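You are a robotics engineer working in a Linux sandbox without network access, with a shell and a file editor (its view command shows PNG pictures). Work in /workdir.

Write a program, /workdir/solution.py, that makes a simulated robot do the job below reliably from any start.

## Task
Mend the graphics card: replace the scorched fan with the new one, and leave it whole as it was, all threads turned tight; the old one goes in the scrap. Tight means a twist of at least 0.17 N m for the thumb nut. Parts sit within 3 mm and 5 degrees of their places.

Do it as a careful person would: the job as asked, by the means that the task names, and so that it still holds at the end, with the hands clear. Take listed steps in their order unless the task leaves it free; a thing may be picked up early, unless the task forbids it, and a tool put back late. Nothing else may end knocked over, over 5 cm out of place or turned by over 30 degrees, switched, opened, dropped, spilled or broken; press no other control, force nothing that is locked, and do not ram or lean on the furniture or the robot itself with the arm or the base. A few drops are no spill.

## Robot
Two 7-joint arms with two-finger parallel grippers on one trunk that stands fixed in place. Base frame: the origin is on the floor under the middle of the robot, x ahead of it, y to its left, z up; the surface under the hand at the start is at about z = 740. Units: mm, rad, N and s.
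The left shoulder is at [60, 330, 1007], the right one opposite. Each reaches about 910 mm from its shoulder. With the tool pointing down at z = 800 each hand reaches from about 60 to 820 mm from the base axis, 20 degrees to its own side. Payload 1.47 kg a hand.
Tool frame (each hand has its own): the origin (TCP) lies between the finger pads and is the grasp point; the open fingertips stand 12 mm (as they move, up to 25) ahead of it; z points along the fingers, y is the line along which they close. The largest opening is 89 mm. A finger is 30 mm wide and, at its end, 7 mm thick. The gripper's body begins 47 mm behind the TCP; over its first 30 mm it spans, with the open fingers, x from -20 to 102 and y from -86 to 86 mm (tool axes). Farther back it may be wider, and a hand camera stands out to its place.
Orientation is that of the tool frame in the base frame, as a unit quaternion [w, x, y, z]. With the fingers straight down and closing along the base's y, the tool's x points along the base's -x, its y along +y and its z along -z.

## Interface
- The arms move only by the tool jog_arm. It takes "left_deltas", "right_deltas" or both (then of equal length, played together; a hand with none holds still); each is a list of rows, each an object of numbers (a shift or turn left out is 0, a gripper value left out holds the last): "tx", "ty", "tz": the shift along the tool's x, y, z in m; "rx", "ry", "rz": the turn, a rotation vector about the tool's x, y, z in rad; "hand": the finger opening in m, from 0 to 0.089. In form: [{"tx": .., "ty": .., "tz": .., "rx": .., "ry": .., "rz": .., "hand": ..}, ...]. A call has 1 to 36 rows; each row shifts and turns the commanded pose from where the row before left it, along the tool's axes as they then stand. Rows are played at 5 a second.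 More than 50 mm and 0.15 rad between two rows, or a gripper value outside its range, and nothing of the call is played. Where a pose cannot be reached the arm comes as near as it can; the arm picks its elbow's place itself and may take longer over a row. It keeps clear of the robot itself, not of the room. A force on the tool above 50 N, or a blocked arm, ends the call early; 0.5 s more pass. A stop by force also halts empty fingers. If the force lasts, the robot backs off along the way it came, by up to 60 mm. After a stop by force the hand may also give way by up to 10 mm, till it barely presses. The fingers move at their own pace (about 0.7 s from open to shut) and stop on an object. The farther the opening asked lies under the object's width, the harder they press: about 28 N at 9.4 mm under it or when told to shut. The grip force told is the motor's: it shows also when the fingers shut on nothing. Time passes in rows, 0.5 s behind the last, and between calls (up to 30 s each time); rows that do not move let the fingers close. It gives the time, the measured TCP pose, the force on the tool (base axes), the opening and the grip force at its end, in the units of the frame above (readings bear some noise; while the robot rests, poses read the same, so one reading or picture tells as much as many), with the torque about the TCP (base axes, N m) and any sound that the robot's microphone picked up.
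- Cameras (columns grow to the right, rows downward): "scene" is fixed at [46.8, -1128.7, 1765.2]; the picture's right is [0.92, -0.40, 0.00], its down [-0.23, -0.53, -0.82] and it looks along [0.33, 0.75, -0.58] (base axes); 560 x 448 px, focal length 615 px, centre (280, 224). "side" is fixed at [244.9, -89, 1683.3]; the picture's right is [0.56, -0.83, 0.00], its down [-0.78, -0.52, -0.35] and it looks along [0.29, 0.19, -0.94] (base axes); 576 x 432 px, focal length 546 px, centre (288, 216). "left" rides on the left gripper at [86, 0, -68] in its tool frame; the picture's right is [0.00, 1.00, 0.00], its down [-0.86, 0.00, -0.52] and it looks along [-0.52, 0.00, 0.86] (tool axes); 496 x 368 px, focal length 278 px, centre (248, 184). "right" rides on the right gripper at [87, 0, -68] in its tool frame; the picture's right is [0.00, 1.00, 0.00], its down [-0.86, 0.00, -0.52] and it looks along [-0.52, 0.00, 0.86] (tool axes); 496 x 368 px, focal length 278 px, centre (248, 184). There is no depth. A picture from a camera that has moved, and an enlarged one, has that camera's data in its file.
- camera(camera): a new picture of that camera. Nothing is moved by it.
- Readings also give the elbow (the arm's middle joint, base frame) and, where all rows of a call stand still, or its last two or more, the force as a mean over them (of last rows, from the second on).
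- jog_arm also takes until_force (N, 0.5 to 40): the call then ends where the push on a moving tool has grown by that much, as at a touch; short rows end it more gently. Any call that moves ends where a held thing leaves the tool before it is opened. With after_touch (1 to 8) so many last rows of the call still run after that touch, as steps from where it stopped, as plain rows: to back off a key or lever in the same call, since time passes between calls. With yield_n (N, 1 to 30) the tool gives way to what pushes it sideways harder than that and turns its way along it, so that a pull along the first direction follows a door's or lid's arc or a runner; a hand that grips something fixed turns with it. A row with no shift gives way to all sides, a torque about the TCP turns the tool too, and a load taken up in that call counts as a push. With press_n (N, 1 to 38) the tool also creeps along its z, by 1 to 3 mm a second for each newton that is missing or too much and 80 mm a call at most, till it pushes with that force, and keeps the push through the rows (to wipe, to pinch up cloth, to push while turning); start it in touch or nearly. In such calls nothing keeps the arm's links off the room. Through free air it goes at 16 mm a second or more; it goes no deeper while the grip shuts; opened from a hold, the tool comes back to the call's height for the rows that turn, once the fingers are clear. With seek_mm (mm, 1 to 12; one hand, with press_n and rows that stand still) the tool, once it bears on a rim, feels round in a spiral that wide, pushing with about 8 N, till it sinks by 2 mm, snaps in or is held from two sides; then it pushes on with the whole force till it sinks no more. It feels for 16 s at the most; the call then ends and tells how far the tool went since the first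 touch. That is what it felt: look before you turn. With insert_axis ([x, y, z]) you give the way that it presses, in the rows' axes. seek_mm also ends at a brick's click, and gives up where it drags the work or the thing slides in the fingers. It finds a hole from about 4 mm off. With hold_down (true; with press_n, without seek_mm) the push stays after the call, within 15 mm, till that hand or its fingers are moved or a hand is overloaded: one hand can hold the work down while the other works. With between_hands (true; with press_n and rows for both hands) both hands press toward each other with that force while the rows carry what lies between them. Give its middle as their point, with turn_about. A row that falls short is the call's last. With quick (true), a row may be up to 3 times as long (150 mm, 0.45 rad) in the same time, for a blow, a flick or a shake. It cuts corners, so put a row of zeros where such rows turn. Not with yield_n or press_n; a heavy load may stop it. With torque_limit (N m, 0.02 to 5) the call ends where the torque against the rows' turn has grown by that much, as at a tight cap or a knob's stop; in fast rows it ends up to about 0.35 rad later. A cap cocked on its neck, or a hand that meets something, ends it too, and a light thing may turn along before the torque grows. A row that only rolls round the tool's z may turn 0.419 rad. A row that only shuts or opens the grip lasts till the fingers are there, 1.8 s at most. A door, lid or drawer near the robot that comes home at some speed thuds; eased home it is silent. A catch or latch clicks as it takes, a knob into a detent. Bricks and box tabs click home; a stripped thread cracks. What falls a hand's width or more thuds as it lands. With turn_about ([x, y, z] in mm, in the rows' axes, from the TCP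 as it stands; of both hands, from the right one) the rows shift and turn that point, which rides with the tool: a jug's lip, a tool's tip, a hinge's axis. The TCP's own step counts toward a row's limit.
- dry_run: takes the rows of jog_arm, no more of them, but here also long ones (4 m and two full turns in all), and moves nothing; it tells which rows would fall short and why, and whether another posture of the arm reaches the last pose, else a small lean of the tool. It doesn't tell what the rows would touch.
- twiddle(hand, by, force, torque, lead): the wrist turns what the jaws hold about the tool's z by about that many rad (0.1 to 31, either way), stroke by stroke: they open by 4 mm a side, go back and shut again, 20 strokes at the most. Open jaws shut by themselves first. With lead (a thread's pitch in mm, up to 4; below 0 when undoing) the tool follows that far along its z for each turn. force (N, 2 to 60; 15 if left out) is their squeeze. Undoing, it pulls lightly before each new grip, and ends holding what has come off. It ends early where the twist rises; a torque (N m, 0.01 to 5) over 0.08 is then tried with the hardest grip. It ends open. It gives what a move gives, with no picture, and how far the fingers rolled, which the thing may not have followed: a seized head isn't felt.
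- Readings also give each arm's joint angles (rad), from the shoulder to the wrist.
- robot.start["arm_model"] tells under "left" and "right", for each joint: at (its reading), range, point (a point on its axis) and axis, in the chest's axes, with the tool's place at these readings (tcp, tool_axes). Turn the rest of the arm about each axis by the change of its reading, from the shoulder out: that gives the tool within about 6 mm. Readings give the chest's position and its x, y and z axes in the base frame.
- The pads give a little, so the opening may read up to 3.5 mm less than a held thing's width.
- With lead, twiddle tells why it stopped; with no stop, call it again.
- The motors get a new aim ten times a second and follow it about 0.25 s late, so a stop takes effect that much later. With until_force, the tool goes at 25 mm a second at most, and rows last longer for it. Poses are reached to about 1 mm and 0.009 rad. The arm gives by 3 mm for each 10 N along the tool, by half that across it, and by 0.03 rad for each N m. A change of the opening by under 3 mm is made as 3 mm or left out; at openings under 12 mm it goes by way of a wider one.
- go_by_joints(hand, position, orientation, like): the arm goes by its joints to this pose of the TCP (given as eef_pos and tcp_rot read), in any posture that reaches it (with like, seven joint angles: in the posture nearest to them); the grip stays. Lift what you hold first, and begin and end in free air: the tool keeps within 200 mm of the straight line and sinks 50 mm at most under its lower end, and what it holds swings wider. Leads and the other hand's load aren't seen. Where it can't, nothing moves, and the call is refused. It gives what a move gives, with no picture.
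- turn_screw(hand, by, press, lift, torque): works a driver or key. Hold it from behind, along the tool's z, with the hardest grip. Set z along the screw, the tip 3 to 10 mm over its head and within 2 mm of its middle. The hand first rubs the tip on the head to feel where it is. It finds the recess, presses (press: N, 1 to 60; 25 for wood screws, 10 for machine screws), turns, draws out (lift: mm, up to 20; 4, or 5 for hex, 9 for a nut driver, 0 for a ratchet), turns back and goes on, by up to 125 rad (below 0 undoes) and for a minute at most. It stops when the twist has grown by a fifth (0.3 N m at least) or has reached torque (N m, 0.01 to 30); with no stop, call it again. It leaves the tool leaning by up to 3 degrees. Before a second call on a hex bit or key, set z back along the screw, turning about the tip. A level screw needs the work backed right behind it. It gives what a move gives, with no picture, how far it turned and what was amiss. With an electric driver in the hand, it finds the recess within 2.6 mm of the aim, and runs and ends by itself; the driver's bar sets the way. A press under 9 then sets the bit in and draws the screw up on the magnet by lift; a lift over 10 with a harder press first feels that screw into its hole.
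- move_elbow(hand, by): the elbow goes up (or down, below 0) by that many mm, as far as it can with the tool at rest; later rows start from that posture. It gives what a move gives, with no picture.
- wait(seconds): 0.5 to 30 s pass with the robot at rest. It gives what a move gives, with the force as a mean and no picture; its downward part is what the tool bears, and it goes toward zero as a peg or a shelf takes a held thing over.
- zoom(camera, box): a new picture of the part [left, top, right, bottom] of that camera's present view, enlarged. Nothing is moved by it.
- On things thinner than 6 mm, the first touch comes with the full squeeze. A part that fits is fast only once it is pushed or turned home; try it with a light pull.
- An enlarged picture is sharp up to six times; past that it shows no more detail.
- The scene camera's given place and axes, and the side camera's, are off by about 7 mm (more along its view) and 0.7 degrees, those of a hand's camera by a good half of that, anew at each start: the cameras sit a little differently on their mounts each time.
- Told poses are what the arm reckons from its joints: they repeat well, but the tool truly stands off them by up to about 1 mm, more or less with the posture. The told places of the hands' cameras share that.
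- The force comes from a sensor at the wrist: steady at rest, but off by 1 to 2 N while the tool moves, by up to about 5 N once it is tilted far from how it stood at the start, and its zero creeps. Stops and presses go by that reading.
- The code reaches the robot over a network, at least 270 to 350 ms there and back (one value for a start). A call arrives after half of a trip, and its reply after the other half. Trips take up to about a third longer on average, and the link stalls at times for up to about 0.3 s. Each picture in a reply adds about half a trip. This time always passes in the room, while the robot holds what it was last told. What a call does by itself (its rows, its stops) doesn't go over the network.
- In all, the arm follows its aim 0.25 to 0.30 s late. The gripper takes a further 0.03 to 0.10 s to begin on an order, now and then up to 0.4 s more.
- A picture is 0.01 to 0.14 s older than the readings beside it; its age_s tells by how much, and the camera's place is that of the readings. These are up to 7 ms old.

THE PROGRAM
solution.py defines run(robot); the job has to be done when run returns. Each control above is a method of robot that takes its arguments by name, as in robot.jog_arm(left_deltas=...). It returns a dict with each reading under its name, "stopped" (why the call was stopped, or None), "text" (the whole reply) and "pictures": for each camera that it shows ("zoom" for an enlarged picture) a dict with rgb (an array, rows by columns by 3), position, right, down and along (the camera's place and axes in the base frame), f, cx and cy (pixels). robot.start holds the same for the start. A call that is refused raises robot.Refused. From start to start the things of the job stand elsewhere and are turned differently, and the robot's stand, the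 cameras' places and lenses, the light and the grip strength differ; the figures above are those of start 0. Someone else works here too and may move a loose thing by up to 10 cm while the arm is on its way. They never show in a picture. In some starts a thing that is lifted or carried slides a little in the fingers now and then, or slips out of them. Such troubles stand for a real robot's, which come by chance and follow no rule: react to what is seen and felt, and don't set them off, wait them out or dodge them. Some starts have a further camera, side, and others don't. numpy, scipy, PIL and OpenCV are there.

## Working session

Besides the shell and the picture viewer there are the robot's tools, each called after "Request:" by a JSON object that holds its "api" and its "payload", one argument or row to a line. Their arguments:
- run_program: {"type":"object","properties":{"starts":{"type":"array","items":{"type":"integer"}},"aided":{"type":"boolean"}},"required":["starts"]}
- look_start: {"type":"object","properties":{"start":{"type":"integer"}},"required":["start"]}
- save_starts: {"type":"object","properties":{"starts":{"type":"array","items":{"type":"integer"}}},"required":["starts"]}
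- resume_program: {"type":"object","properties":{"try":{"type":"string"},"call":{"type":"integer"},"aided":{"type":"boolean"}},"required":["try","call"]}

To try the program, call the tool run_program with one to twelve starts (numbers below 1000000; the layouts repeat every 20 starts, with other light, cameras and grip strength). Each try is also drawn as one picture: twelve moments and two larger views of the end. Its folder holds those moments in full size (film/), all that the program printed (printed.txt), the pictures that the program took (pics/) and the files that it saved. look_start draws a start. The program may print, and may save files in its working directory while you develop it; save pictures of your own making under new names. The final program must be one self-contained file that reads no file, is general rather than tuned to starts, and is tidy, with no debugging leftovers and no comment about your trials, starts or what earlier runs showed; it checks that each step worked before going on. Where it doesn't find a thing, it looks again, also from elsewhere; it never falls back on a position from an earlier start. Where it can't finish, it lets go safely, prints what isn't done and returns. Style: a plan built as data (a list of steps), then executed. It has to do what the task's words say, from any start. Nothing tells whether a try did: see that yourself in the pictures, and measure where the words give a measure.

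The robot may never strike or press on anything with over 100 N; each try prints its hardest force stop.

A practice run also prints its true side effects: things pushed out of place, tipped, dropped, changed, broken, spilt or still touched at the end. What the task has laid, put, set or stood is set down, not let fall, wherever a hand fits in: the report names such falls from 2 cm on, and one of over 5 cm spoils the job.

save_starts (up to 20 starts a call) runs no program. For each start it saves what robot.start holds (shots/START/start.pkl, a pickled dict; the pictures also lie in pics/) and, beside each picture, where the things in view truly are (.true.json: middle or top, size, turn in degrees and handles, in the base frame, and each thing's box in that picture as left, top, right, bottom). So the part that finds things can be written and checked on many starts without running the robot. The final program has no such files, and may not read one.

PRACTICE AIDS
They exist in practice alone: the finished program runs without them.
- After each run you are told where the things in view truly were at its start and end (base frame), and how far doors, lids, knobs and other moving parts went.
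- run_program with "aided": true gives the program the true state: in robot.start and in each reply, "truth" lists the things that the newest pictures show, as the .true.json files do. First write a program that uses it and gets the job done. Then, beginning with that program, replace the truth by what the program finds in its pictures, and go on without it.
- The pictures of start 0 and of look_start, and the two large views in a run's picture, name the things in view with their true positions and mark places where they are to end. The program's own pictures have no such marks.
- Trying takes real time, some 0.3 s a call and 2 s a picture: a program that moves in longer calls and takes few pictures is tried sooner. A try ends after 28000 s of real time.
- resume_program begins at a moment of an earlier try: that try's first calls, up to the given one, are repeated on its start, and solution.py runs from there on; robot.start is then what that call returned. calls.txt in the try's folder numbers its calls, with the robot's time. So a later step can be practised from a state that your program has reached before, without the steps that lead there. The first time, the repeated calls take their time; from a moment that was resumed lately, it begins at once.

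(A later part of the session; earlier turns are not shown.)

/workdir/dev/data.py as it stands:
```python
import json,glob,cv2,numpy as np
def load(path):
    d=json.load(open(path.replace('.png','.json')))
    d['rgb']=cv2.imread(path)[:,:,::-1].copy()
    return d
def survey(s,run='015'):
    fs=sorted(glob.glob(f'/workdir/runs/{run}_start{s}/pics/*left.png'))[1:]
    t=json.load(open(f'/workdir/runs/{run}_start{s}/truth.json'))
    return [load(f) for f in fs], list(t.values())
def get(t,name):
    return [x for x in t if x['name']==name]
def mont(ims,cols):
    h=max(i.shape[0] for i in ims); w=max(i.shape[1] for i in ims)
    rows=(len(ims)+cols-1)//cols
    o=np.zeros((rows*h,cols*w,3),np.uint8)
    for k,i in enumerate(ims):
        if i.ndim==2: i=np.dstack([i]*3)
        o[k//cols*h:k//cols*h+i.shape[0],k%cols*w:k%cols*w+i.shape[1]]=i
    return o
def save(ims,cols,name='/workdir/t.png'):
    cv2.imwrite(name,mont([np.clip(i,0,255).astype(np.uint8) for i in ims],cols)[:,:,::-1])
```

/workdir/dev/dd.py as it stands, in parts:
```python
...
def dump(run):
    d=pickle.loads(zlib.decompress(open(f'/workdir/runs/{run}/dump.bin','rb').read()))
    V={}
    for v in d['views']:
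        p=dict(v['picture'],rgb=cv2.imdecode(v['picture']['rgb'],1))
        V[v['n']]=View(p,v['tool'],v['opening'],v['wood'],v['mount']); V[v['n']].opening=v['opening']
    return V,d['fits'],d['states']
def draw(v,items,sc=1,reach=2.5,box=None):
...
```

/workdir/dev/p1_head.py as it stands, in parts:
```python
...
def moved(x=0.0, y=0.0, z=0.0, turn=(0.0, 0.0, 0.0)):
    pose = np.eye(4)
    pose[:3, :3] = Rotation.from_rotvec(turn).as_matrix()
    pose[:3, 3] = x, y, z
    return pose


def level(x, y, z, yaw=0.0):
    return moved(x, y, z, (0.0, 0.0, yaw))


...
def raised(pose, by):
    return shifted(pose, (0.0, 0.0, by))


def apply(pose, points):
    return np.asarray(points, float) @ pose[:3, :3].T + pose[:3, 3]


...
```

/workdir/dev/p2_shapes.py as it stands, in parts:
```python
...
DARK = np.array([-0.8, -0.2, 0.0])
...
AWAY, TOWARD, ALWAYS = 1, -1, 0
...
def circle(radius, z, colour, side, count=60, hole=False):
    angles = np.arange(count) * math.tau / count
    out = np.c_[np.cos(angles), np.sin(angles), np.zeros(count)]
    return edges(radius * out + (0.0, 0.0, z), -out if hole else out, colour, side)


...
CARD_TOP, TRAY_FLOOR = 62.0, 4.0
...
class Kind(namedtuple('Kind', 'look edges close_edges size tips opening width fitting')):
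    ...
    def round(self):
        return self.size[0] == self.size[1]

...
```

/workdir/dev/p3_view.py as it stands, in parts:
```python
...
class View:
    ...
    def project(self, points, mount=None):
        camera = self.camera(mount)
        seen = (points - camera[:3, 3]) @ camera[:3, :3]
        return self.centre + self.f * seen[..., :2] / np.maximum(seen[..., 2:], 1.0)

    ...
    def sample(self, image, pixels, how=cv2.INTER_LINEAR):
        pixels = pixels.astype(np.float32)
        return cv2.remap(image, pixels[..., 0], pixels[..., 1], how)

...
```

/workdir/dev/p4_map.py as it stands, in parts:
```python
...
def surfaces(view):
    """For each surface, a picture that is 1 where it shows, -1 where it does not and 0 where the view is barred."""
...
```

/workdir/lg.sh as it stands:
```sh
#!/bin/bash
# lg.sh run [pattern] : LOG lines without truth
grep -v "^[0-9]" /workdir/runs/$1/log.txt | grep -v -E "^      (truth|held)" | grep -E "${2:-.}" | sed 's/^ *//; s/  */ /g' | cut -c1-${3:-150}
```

```bash
cd /workdir && ./lg.sh 040_start93 "nut|SETBACK|STEP" 170 | sed -n 7,80p
```

```text
[40 65s] STEP take off the near thumb nut
[43 71s] measure near nut [507.71 137.26 785.6 ] -109.39 d [ 0.19 -0.12 0. ] 1.0 33
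[71 225s] set down near nut [449. 173.] True -0.3
[72 226s] STEP take off the far thumb nut
[76 232s] measure far nut [586.15 112.4 785.6 ] -107.12 d [ 0.16 -0.1 0. ] 0.88 29
[102 379s] SETBACK the arm did not get there: stopped in row 7 (left hand): the held thing left the tool; the commanded pose is now the measured one
[111 390s] inspect far nut [632. 96. 740.] [627.5 93. 735.9] 23.9 0.9 flat 0.44 219 askew [632.2 97. 735. ] 2.6 0.67 263
[117 398s] STEP take off the shroud
[129 426s] STEP put the scorched fan in the scrap
[150 465s] STEP fit the new fan
[167 494s] STEP put the shroud back
[183 526s] STEP screw the near thumb nut tight
[186 530s] measure near nut [447.19 173.79 739.6 ] -130.19 d [-1.16 1.75 0. ] 1.0 32
[189 536s] hold near nut [ 0.09 -0.28 28.5 ] 22.2
[193 540s] in hand near nut level [ 0.23 0.46 28.4 ] [ 0.21 -0.73 0.1 ] 0.94 76
[194 540s] measure pin for the near nut [505.96 139.12 785.6 ] 5.47 d [ 0.81 -0.58 0. ] 1.0 85
[197 549s] probe near nut (0, 0) True 0.2 [-0.49 0.33] [-1.4, 1.6, 0.7]
[221 684s] measure near nut [505.74 139.21 785.6 ] -108.08 d [0.75 0.06 0. ] 1.0 34
[254 737s] measure near nut [506.12 138.97 785.6 ] -108.11 d [ 1.04 -0.19 0. ] 1.0 34
[277 768s] STEP screw the far thumb nut tight
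[282 774s] measure far nut [632.82 96.92 735.03] -133.89 d [ 0.59 -0.1 0. ] 1.0 33
[285 780s] hold far nut [ 0.25 -0.67 30.82] 22.2
[289 784s] in hand far nut level [ 0.88 -0.18 30.66] [ 0.68 -0.42 0.16] 0.56 46
[290 784s] measure pin for the far nut [585.83 112.7 785.6 ] 5.67 d [ 0.77 -0.54 0. ] 1.0 86
[293 795s] probe far nut (0, 0) False -3.56 [ 0.21 -0.24] [-0.3, 0.6, -0.6]
[293 795s] SETBACK there is nothing under the far nut
[298 806s] set down far nut [631. 44.] True -4.06
[310 825s] measure far nut [633.46 43.53 739.6 ] -138.67 d [ 1.27 -0.8 0. ] 1.0 33
[313 831s] hold far nut [-0.06 0.32 28.9 ] 21.8
[317 835s] in hand far nut level [14.07 0.26 13.62] [14.1 1.47 15.22] 0.64 47
[318 835s] measure pin for the far nut [585.46 112.33 785.6 ] 5.97 d [ 0.73 -0.67 0. ] 1.0 85
[321 841s] probe far nut (0, 0) True 23.27 [ 1.54 -0.07] [0.1, 1.1, 0.5]
[326 845s] in hand far nut level [ 0.54 0.06 27.59] [-13.45 -1.12 -14. ] 0.62 50
[327 845s] measure pin for the far nut [585.31 112.57 785.6 ] 5.71 d [ 0.79 -0.42 0. ] 1.0 85
[330 851s] probe far nut (0, 0) True 9.31 [-0.1 -0.57] [0.0, 0.6, 0.1]
[333 856s] probe far nut (1, 0) True 9.11 [ 0.1 -0.65] [0.1, 0.8, 0.4]
[336 860s] probe far nut (-1, 0) True 9.11 [-0.11 0.11] [-0.1, 0.7, -0.1]
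[339 865s] probe far nut (0, 1) True 8.91 [ 0.28 -0.37] [-0.2, 0.7, 0.5]
[342 870s] probe far nut (0, -1) True 9.01 [0.02 0.12] [-0.1, 0.9, 0.2]
[347 873s] in hand far nut level [ 1.31 0.48 27.27] [ 0.81 -0.34 0.32] 0.61 48
[348 873s] measure pin for the far nut [595.75 121.62 785.6 ] 5.67 d [ 0.81 -0.45 0. ] 1.0 85
[351 880s] probe far nut (0, 0) True 10.03 [-0.13 0.24] [0.5, 0.7, 0.1]
[354 884s] probe far nut (1, 0) True 9.83 [-0.33 -0.04] [0.0, 0.8, 0.3]
[357 888s] probe far nut (-1, 0) True 9.93 [ 0.27 -0.18] [0.0, 0.5, -0.1]
[360 892s] probe far nut (0, 1) True 9.83 [0.25 0.14] [-0.2, 0.4, -0.4]
[363 897s] probe far nut (0, -1) True 9.93 [-0.01 -0.36] [0.1, 0.2, 0.1]
[366 901s] probe far nut (1, 1) True 9.63 [-0.05 0.17] [0.2, 0.6, 0.0]
[369 906s] probe far nut (-1, -1) True 10.03 [ 0.39 -0.18] [0.3, 0.5, 0.3]
[372 910s] probe far nut (1, -1) True 9.63 [-0.1 -0.44] [0.1, 1.0, 0.3]
[375 915s] probe far nut (-1, 1) True 10.03 [ 0.35 -0.48] [0.4, 0.8, 0.3]
[378 920s] probe far nut (2, 0) True 9.63 [-0.12 -0.52] [0.4, 0.6, 0.5]
[381 924s] probe far nut (-2, 0) True 10.33 [ 0.06 -0.2 ] [0.2, 0.7, 0.1]
[384 928s] probe far nut (0, 2) True 10.33 [-0.37 0.35] [0.1, 0.6, 0.0]
[387 933s] probe far nut (0, -2) True 9.93 [-0.49 -0.77] [0.8, 0.7, 0.5]
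[388 934s] SETBACK the far nut does not go on
[393 944s] set down far nut [655. 93.] True 2.53
[405 962s] measure far nut [653.42 92.98 739.6 ] -133.81 d [-2.43 1.15 0. ] 1.0 33
[408 968s] hold far nut [ 0.17 -0.41 28.7 ] 21.8
[412 973s] in hand far nut level [-10.62 0.22 43.68] [-10.6 -1.68 -15.03] 0.53 46
[413 973s] measure pin for the far nut [595.82 121.52 785.6 ] 5.97 d [ 0.84 -0.45 0. ] 1.0 86
[416 983s] probe far nut (0, 0) False -2.5 [-0.05 -0.11] [0.1, 0.6, 0.0]
[416 983s] SETBACK there is nothing under the far nut
[421 995s] set down far nut [682. 146.] False -12.3
[421 995s] SETBACK the far nut did not come to stand
[423 998s] SETBACK the arm did not get there: stopped in row 8 (left hand): the held thing left the tool; the commanded pose is now the measured one
[432 1008s] inspect far nut [678. 146. 740.] [673.3 142.8 736.4] 29.4 0.9 flat 0.46 156 askew [680.3 145. 733.7] 3.0 0.7 262
[437 1018s] SETBACK the fingers met something on the way to the far nut
```

```bash
cd /workdir/dev && cat > t_nut.py <<'E'
from dd import *
ims=[]
for run,n,p in [('040_start93',111,(632,97,745)),('039_start76',116,(479,36,750)),('039_start75',81,(506,325,750)),('039_start74',409,(680,59,791)),('039_start73',116,(632,36,748))]:
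    V,F,S=dump(run)
    ns=[k for k in sorted(V) if k<=n][-3:]
    for k in ns:
        v=V[k]; c=v.project(np.array(p,float))
        im=cv2.getRectSubPix(v.rgb*np.float32([170,150,115]),(60,60),tuple(map(float,c)))
        im=cv2.resize(im,None,fx=4,fy=4,interpolation=cv2.INTER_CUBIC)
        cv2.putText(im,run[-2:]+':'+str(k),(4,16),0,.6,(255,255,0),2); ims.append(im)
ims=[ims[3*j+i] for i in range(3) for j in range(5)]
save(ims,5)
E
python3 t_nut.py
```

```text
(no output)
```

View /workdir/t.png

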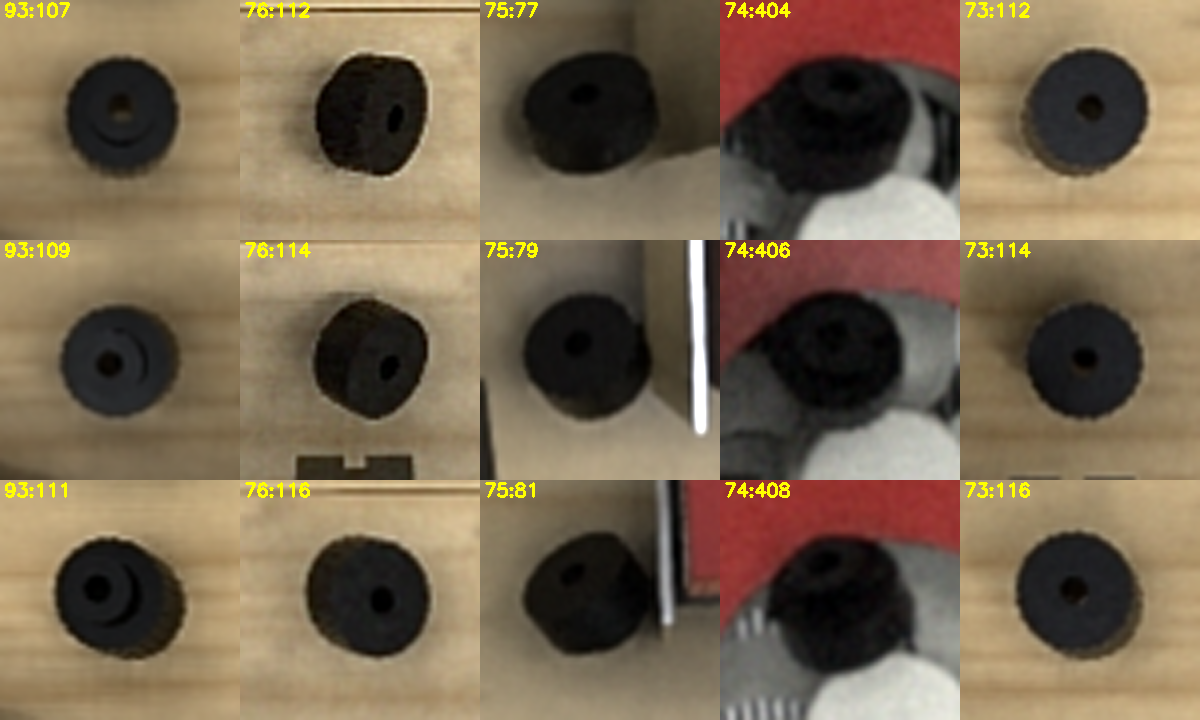

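```bash
cd /workdir/dev && cat > t_fan.py <<'E'
from dd import *
ims=[]
for run,n in [('039_start71',232),('039_start73',177)]:
    V,F,S=dump(run)
    for k in [k for k in sorted(V) if k<=n][-3:]:
        im=draw(V[k],[],1); cv2.putText(im,run[-2:]+':'+str(k),(4,16),0,.6,(255,255,0),2); ims.append(im)
save(ims,3)
E
python3 t_fan.py; cd ..; grep -h -B0 "pull" runs/03[6-9]*/log.txt runs/040*/log.txt | awk '{print $4}' | sort -n | awk '{printf "%.1f ",$1}' | fold -w 200
```

```text
-0.5 -0.1 -0.1 -0.0 -0.0 0.0 0.0 0.0 0.0 0.0 0.0 0.0 0.0 0.0 0.0 0.0 0.0 0.0 0.0 0.0 0.0 0.0 0.0 0.0 0.0 0.0 0.0 0.0 0.0 0.0 0.0 0.0 0.0 0.0 0.0 0.0 0.0 0.0 0.0 0.0 0.0 0.0 0.0 0.0 0.0 0.0 0.0 0.0 0.0
 0.0 0.0 0.0 0.0 0.0 0.0 0.0 0.0 0.0 0.0 0.0 0.0 0.0 0.0 0.0 0.0 0.0 0.0 0.0 0.0 0.0 0.0 0.0 0.0 0.0 0.0 0.0 0.0 0.0 0.0 0.0 0.0 0.0 0.0 0.0 0.0 0.0 0.0 0.0 0.0 0.0 0.0 0.0 0.0 0.0 0.0 0.0 0.0 0.0 0.0
 0.0 0.0 0.0 0.0 0.0 0.0 0.0 0.0 0.0 0.0 0.0 0.0 0.0 0.0 0.0 0.0 0.0 0.0 0.0 0.0 0.0 0.0 0.0 0.0 0.0 0.0 0.0 0.0 0.0 0.0 0.0 0.0 0.0 0.0 0.0 0.0 0.0 0.0 0.0 0.0 0.0 0.0 0.0 0.0 0.0 0.0 0.0 0.0 0.0 0.0
 0.0 0.0 0.0 0.0 0.0 0.0 0.0 0.0 0.0 0.0 0.0 0.0 0.0 0.0 0.0 0.0 0.0 0.0 0.0 0.0 0.0 0.0 0.0 0.0 0.1 0.1 0.1 0.1 0.1 0.1 0.1 0.1 0.1 0.1 0.2 0.2 0.2 0.2 0.2 0.2 0.2 0.2 0.2 0.3 0.3 0.3 0.3 0.3 0.3 0.4
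 0.4 0.4 0.4 0.4 0.4 0.4 0.5 0.5 0.5 0.5 0.5 0.6 0.7 0.7 0.8 0.8 0.9 1.0 1.1 1.1 1.1 1.2 1.3 1.4 1.7 1.7 1.8 2.1 2.2 2.3 2.5 2.5 2.6 2.7 2.8 2.8 3.1 3.2 3.2 3.4 3.5 3.8 3.8 3.8 3.8 3.8 3.9 3.9 4.0 4.0
 4.0 4.1 4.1 4.2 4.2 4.2 4.2 4.2 4.3 4.3 4.3 4.3 4.4 4.4 4.4 4.4 4.4 4.5 4.5 4.5 4.5 4.5 4.5 4.5 4.5 4.6 4.6 4.6 4.6 4.6 4.6 4.7 4.7 4.8 4.8 4.9 4.9 4.9 4.9 4.9 4.9 5.0 5.0 5.0 5.0 5.0 5.0 5.1 5.1 5.1
 5.1 5.1 5.1 5.2 5.2 5.2 5.2 5.2 5.2 5.2 5.3 5.3 5.3 5.3 5.4 5.4 5.4 5.5 5.5 5.6 5.6 5.6 5.7 5.7 5.8 5.8 5.9 5.9 6.1 6.3 6.6 6.8 
```

View /workdir/t.png

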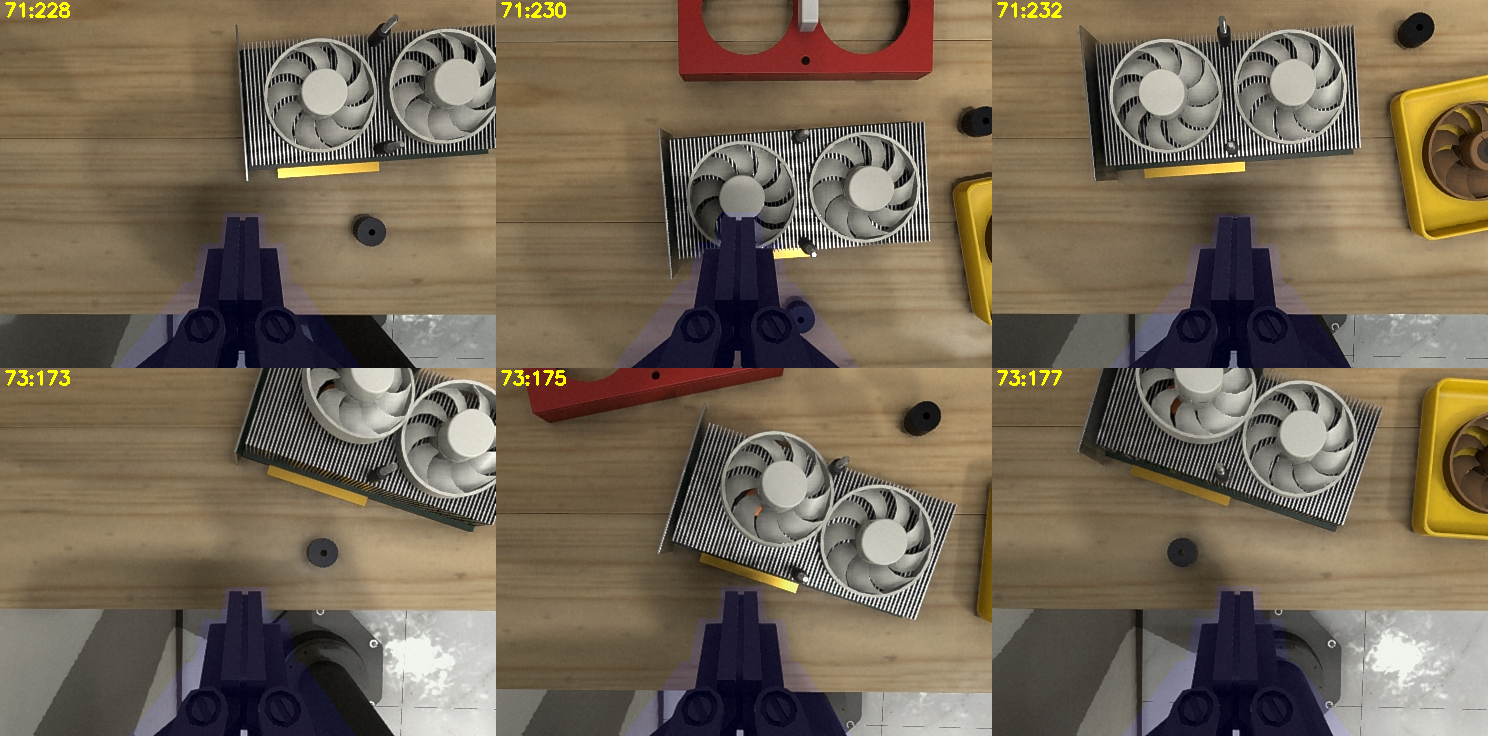

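```bash
cd /workdir/dev && grep -h "in hand .* nut level" ../runs/036*/log.txt ../runs/040*/log.txt ../runs/027*/log.txt | awk '{print $(NF-1)}' | sort -n | tr '\n' ' '; cat > t_nut2.py <<'E'
from dd import *
import time
NUT_MIDDLE=(0,0,10.85)
NUT_SOLIDS = [np.vstack([circle(radius, z, DARK, ALWAYS, 16).points for z in ends]) for radius, ends in ((12.2, (5.7, 16)), (6.8, (0, 5.7)))]
NUT_RESTS=(0.0,0.82,math.pi/2,math.pi)
def nut_in_space(views, near, table, show=None):
    zoom, half = 2, 64
    corners = [view.project(apply(near, NUT_MIDDLE)) - half / zoom for view in views]
    patch = np.dstack(np.meshgrid(*[np.arange(2 * half) / zoom] * 2))
    darks = []
    for view, corner in zip(views, corners):
        shade = np.uint8(np.clip(200 * np.sqrt(view.sample(view.rgb[..., 0], patch + corner)), 0, 255))
        cut = cv2.threshold(shade, 0, 1, cv2.THRESH_OTSU)[0]
        darks.append(np.clip((cut - shade) / 10, -1, 1) * view.sample(view.clear, patch + corner))

    def lying(x, y, heading, tilt, lift=0.0):
        pose = level(x, y, 0, heading) @ moved(turn=(0, tilt, 0)) @ moved(z=-NUT_MIDDLE[2])
        return raised(pose, table + lift - apply(pose, np.vstack(NUT_SOLIDS))[:, 2].min())

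    def outlines(pose):
        masks = np.zeros((len(views), 2 * half, 2 * half), np.uint8)
        for view, corner, mask in zip(views, corners, masks):
            for solid in NUT_SOLIDS:
                pixels = np.int32(16 * zoom * (view.project(apply(pose, solid)) - corner))
                cv2.fillConvexPoly(mask, cv2.convexHull(pixels), 1, shift=4)
        return masks
    darks=np.array(darks)
    x,y=near[:2,3]
    found=[]
    for tilts,lifts in [((t,t),(0,0)) for t in NUT_RESTS]+[((0,math.pi),(0,CARD_TOP))]:
        b=differential_evolution(lambda v:-(darks*outlines(lying(*v))).sum(),[(x-12,x+12),(y-12,y+12),(-4,4),tilts,lifts],popsize=10,maxiter=40,tol=0.003,seed=0,polish=False)
        m=outlines(lying(*b.x)); wide=np.array([cv2.dilate(k,np.ones((19,19),np.uint8)) for k in m])
        iou=((darks>0)&(m>0)).sum()/(((darks>0)&(wide>0))|((m>0)&(darks!=0))).sum()
        found.append((-b.fun,lying(*b.x),iou,m,b.x,b.nfev))
    for f in found: print('   ',round(f[0]),round(f[2],3),apply(f[1],NUT_MIDDLE),np.degrees(f[4][2:4]).round(),f[4][4].round(1),f[5])
    f=max(found,key=lambda f:f[0])
    if show is not None:
        for d,m in zip(darks,f[3]):
            im=np.dstack([127-120*d]*3).astype(np.uint8); cv2.drawContours(im,cv2.findContours(m,0,1)[0],-1,(255,0,0),1); show.append(cv2.resize(im,None,fx=2,fy=2))
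ims=[]
for run,n,p in [('040_start93',111,(632,96,740)),('039_start76',116,(478,32,740)),('039_start75',81,(508,326,740)),('039_start74',409,(680,59,781)),('039_start73',116,(632,36,740))]:
    V,F,S=dump(run); t=time.time(); print(run)
    nut_in_space([V[k] for k in sorted(V) if k<=n][-3:],level(*p),739.8,ims); print(time.time()-t)
ims=[ims[3*j+i] for i in range(3) for j in range(5)]
save(ims,5)
E
python3 t_nut2.py
```

```text
0.49 0.52 0.53 0.56 0.61 0.62 0.64 0.71 0.78 0.78 0.84 0.84 0.84 0.84 0.86 0.94 0.94 0.96 0.96 0.97 0.98 0.98 0.99 0.99 0.99 0.99 1.0 1.0 1.0 1.0 1.0 1.0 1.0 1.0 1.0 1.0 1.0 1.0 1.0 1.0 1.0 1.0 1.0 1.0 1.0 1.0 1.0 1.0 1.0 1.0 1.0 1.0 1.0 1.0 1.0 1.0 1.0 1.0 1.0 1.0 040_start93
    7078 0.872 [631.35  95.46 750.65] [126.   0.] 0.0 360
    7039 0.866 [631.62  94.85 752.23] [-11.  47.] 0.0 540
    6408 0.787 [630.23  93.73 752.  ] [227.  90.] 0.0 780
    7826 0.951 [631.78  96.62 744.95] [-81. 180.] 0.0 330
    7826 0.952 [631.94  96.71 745.18] [ 46. 179.] 0.0 1850
1.0044057369232178
039_start76
    7696 0.931 [479.61  33.77 750.65] [33.  0.] 0.0 360
    7907 0.955 [479.24  33.71 752.23] [-113.   47.] 0.0 480
    6452 0.786 [480.26  34.26 752.  ] [16. 90.] 0.0 600
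    7268 0.882 [480.28  33.84 744.95] [210. 180.] 0.0 390
    7910 0.956 [479.26  33.55 752.4 ] [-113.   48.] 0.1 1600
0.8787574768066406
039_start75
    9172 0.821 [507.55 327.08 750.65] [191.   0.] 0.0 360
    9326 0.826 [507.47 327.14 752.23] [38. 47.] 0.0 540
    7739 0.694 [507.73 327.46 752.  ] [53. 90.] 0.0 540
    8951 0.799 [507.77 325.22 744.95] [-115.  180.] 0.0 390
    9326 0.837 [507.4  326.62 749.39] [ 79. 164.] 1.3 1150
0.7568602561950684
039_start74
    4563 0.55 [679.57  54.39 750.65] [11.  0.] 0.0 390
    4763 0.557 [679.64  54.26 752.23] [133.  47.] 0.0 510
    4731 0.565 [682.45  50.94 752.  ] [-69.  90.] 0.0 660
    3603 0.513 [679.4   53.13 744.95] [ 19. 180.] 0.0 300
    11637 0.855 [679.68  59.37 786.57] [-152.  137.] 34.7 2000
0.9627723693847656
039_start73
    8422 0.916 [632.53  35.81 750.65] [-46.   0.] 0.0 330
    8334 0.909 [632.27  35.89 752.23] [144.  47.] 0.0 480
    6998 0.767 [631.73  35.72 752.  ] [173.  90.] 0.0 540
    8068 0.877 [633.48  36.18 744.95] [-54. 180.] 0.0 330
    8614 0.934 [632.77  35.75 748.65] [ 44. 172.] 2.0 1200
0.6726844310760498
```

View /workdir/t.png

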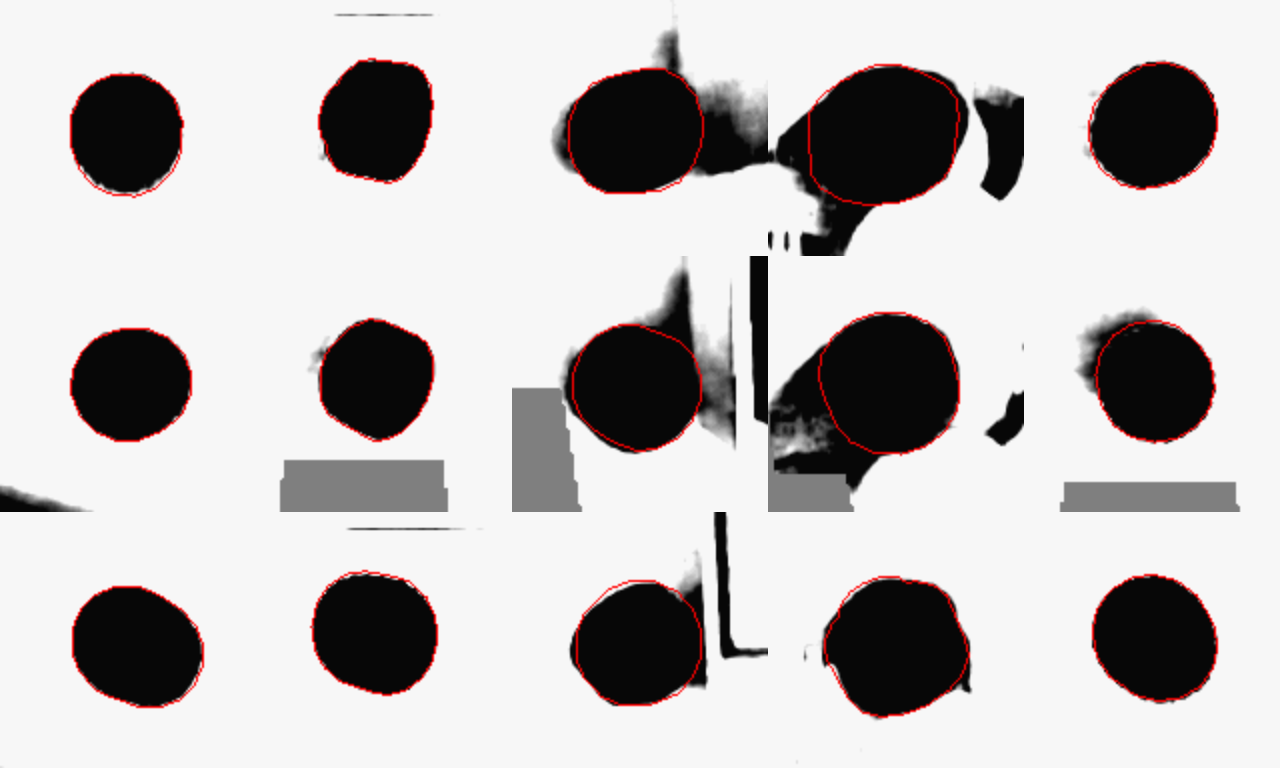

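```bash
cd /workdir/dev && cat > t_nut2.py <<'E'
from dd import *
import time
NUT_MIDDLE=(0,0,10.85)
def ring(r,z): return circle(r, z, DARK, ALWAYS, 16).points
NUT_SOLIDS = [np.vstack([ring(radius, z) for z in ends]) for radius, ends in ((12.0, (5.7, 16)), (6.7, (0, 5.7)))]
NUT_RESTS=(0.0,0.82,math.pi/2,math.pi)
SIG,K,EPS=map(float,sys.argv[1:4])
def nut_in_space(views, near, table, show=None):
    zoom, half = 2, 64
    corners = [view.project(apply(near, NUT_MIDDLE)) - half / zoom for view in views]
    patch = np.dstack(np.meshgrid(*[np.arange(2 * half) / zoom] * 2))
    darks = []
    for view, corner in zip(views, corners):
        shade = np.log(EPS + np.maximum(0,view.sample(view.rgb[..., 0], patch + corner, cv2.INTER_CUBIC)))
        fine=cv2.GaussianBlur(shade,(0,0),SIG)
        d=cv2.GaussianBlur(shade,(0,0),SIG*2)-fine+0.1*(cv2.GaussianBlur(shade,(0,0),16)-fine)
        darks.append(d * view.sample(view.clear, patch + corner))

    def lying(x, y, heading, tilt, lift=0.0):
        pose = level(x, y, 0, heading) @ moved(turn=(0, tilt, 0)) @ moved(z=-NUT_MIDDLE[2])
        return raised(pose, table + lift - apply(pose, np.vstack(NUT_SOLIDS))[:, 2].min())
    BORES=[ring(2.9,0),ring(2.9,16)]
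    def outlines(pose):
        masks = np.zeros((len(views), 2 * half, 2 * half), np.uint8)
        for view, corner, mask in zip(views, corners, masks):
            for solid,v in zip(NUT_SOLIDS+[BORES[int(pose[:3,2]@(view.told[:3,3]-pose[:3,3])>0)]],(1,1,K)):
                pixels = np.int32(16 * zoom * (view.project(apply(pose, solid)) - corner))
                cv2.fillConvexPoly(mask, cv2.convexHull(pixels), v, shift=4)
        return masks
    darks=np.array(darks)
    x,y=near[:2,3]
    found=[]
    for tilts,lifts in [((t,t),(0,0)) for t in NUT_RESTS]+[((0,math.pi),(0,CARD_TOP))]:
        b=differential_evolution(lambda v:-(darks*outlines(lying(*v))).sum(),[(x-12,x+12),(y-12,y+12),(-4,4),tilts,lifts],popsize=15,maxiter=60,tol=0.003,seed=0,polish=False)
        m=outlines(lying(*b.x))
        found.append((-b.fun,lying(*b.x),0,m,b.x,b.nfev))
    print('   ',' | '.join(f"{round(f[0])} {np.degrees(f[4][2:4]).round()}" for f in found),found[-1][4][4].round(1))
    f=max(found,key=lambda f:f[0])
    if show is not None:
        for d,m in zip(darks,f[3]):
            im=np.dstack([np.clip(127-400*d,0,255)]*3).astype(np.uint8)
            for t in (0,1): cv2.drawContours(im,cv2.findContours(np.uint8(m>t),0,1)[0],-1,(255,0,0),1)
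            show.append(cv2.resize(im,None,fx=2,fy=2))
ims=[]
for run,n,p in [('040_start93',111,(632,96,740)),('039_start76',116,(478,32,740)),('039_start75',81,(508,326,740)),('039_start74',409,(680,59,781)),('039_start73',116,(632,36,740))]:
    V,F,S=dump(run); t=time.time(); print(run,end='')
    nut_in_space([V[k] for k in sorted(V) if k<=n][-3:],level(*p),739.8,ims)
ims=[ims[3*j+i] for i in range(3) for j in range(5)]
save(ims,5)
E
python3 t_nut2.py 1.5 3 0.2; python3 t_nut2.py 1.5 3 0.05
```

```text
040_start93    572 [123.   0.] | 509 [-118.   47.] | 435 [-124.   90.] | 689 [-87. 180.] | 689 [ 51. 179.] 0.1
039_start76    656 [81.  0.] | 819 [-114.   47.] | 500 [-91.  90.] | 572 [218. 180.] | 758 [ 60. 149.] 0.2
039_start75    540 [-121.    0.] | 632 [37. 47.] | 430 [-3. 90.] | 482 [-115.  180.] | 596 [-129.  152.] 0.1
039_start74    252 [-101.    0.] | 251 [-214.   47.] | 215 [53. 90.] | 211 [  8. 180.] | 771 [203. 143.] 37.1
039_start73    665 [114.   0.] | 568 [142.  47.] | 429 [ 9. 90.] | 587 [155. 180.] | 660 [-33. 179.] 4.0
040_start93    821 [124.   0.] | 694 [-118.   47.] | 609 [-125.   90.] | 987 [ 58. 180.] | 986 [ 34. 180.] 0.2
039_start76    882 [-217.    0.] | 1202 [-114.   47.] | 706 [-113.   90.] | 768 [106. 180.] | 1095 [ 64. 150.] 0.1
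039_start75    804 [-213.    0.] | 1006 [38. 47.] | 661 [-0. 90.] | 719 [-13. 180.] | 935 [-129.  153.] 0.0
039_start74    393 [-132.    0.] | 394 [44. 47.] | 323 [-157.   90.] | 320 [-99. 180.] | 1187 [-159.  145.] 36.9
039_start73    928 [11.  0.] | 744 [148.  47.] | 570 [11. 90.] | 828 [-190.  180.] | 914 [ 50. 179.] 3.3
```

View /workdir/t.png

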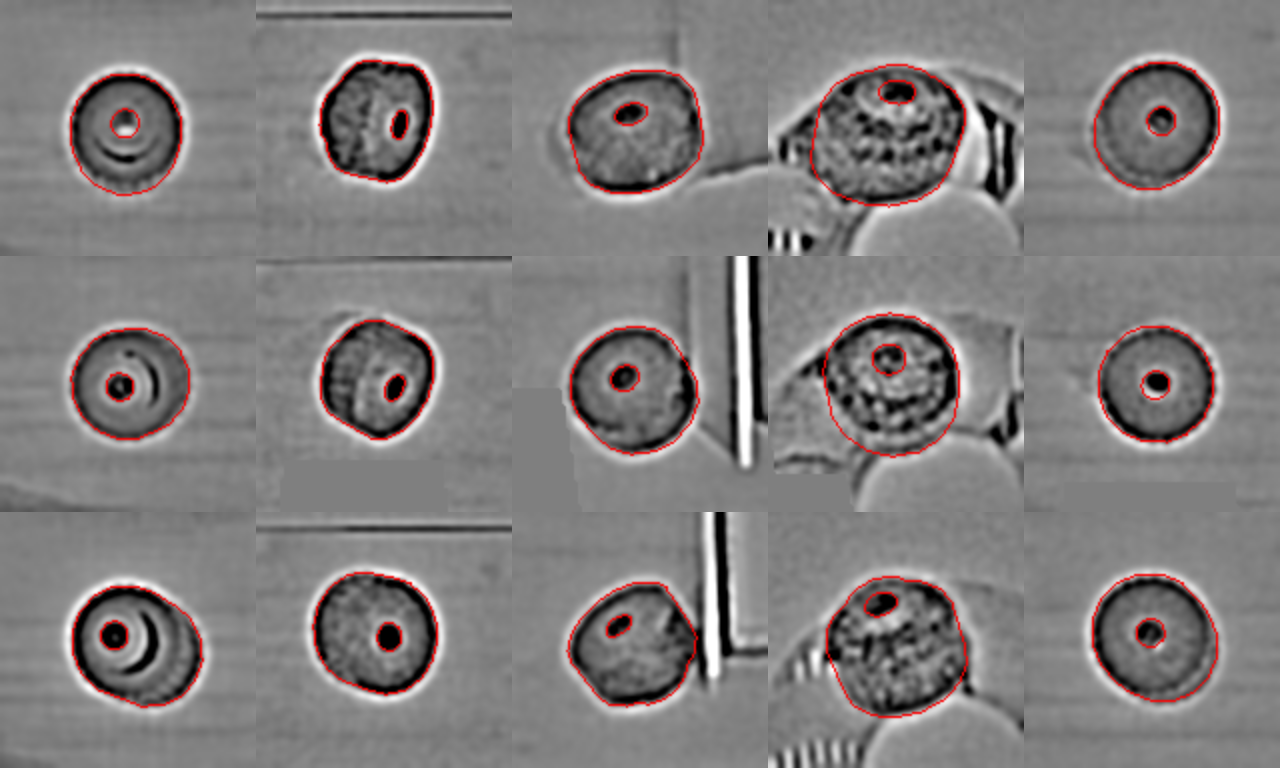

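```bash
cd /workdir/dev && cat > t_fan.py <<'E'
from dd import *
ims=[]
for run,ns in [('039_start71',(228,230,234)),('039_start73',(173,175,179))]:
    V,F,S=dump(run)
    for k in ns:
        k=min(V,key=lambda n:abs(n-k)); v=V[k]
        g=cv2.GaussianBlur(v.rgb[...,1],(0,0),0.6)+0.03; ker=np.ones((5,5),np.uint8)
        rough=np.log(cv2.dilate(g,ker)/cv2.erode(g,ker))
        grey=surfaces(v)['grey']>0
        im=np.dstack([255*(grey&(rough<0.12)),255*(grey&(rough<0.3)),120*grey+60*g]).astype(np.float32)
        cv2.putText(im,run[-2:]+':'+str(k),(4,16),0,.6,(255,255,0),2); ims.append(im)
save(ims,3)
E
python3 t_fan.py
```

```text
(no output)
```

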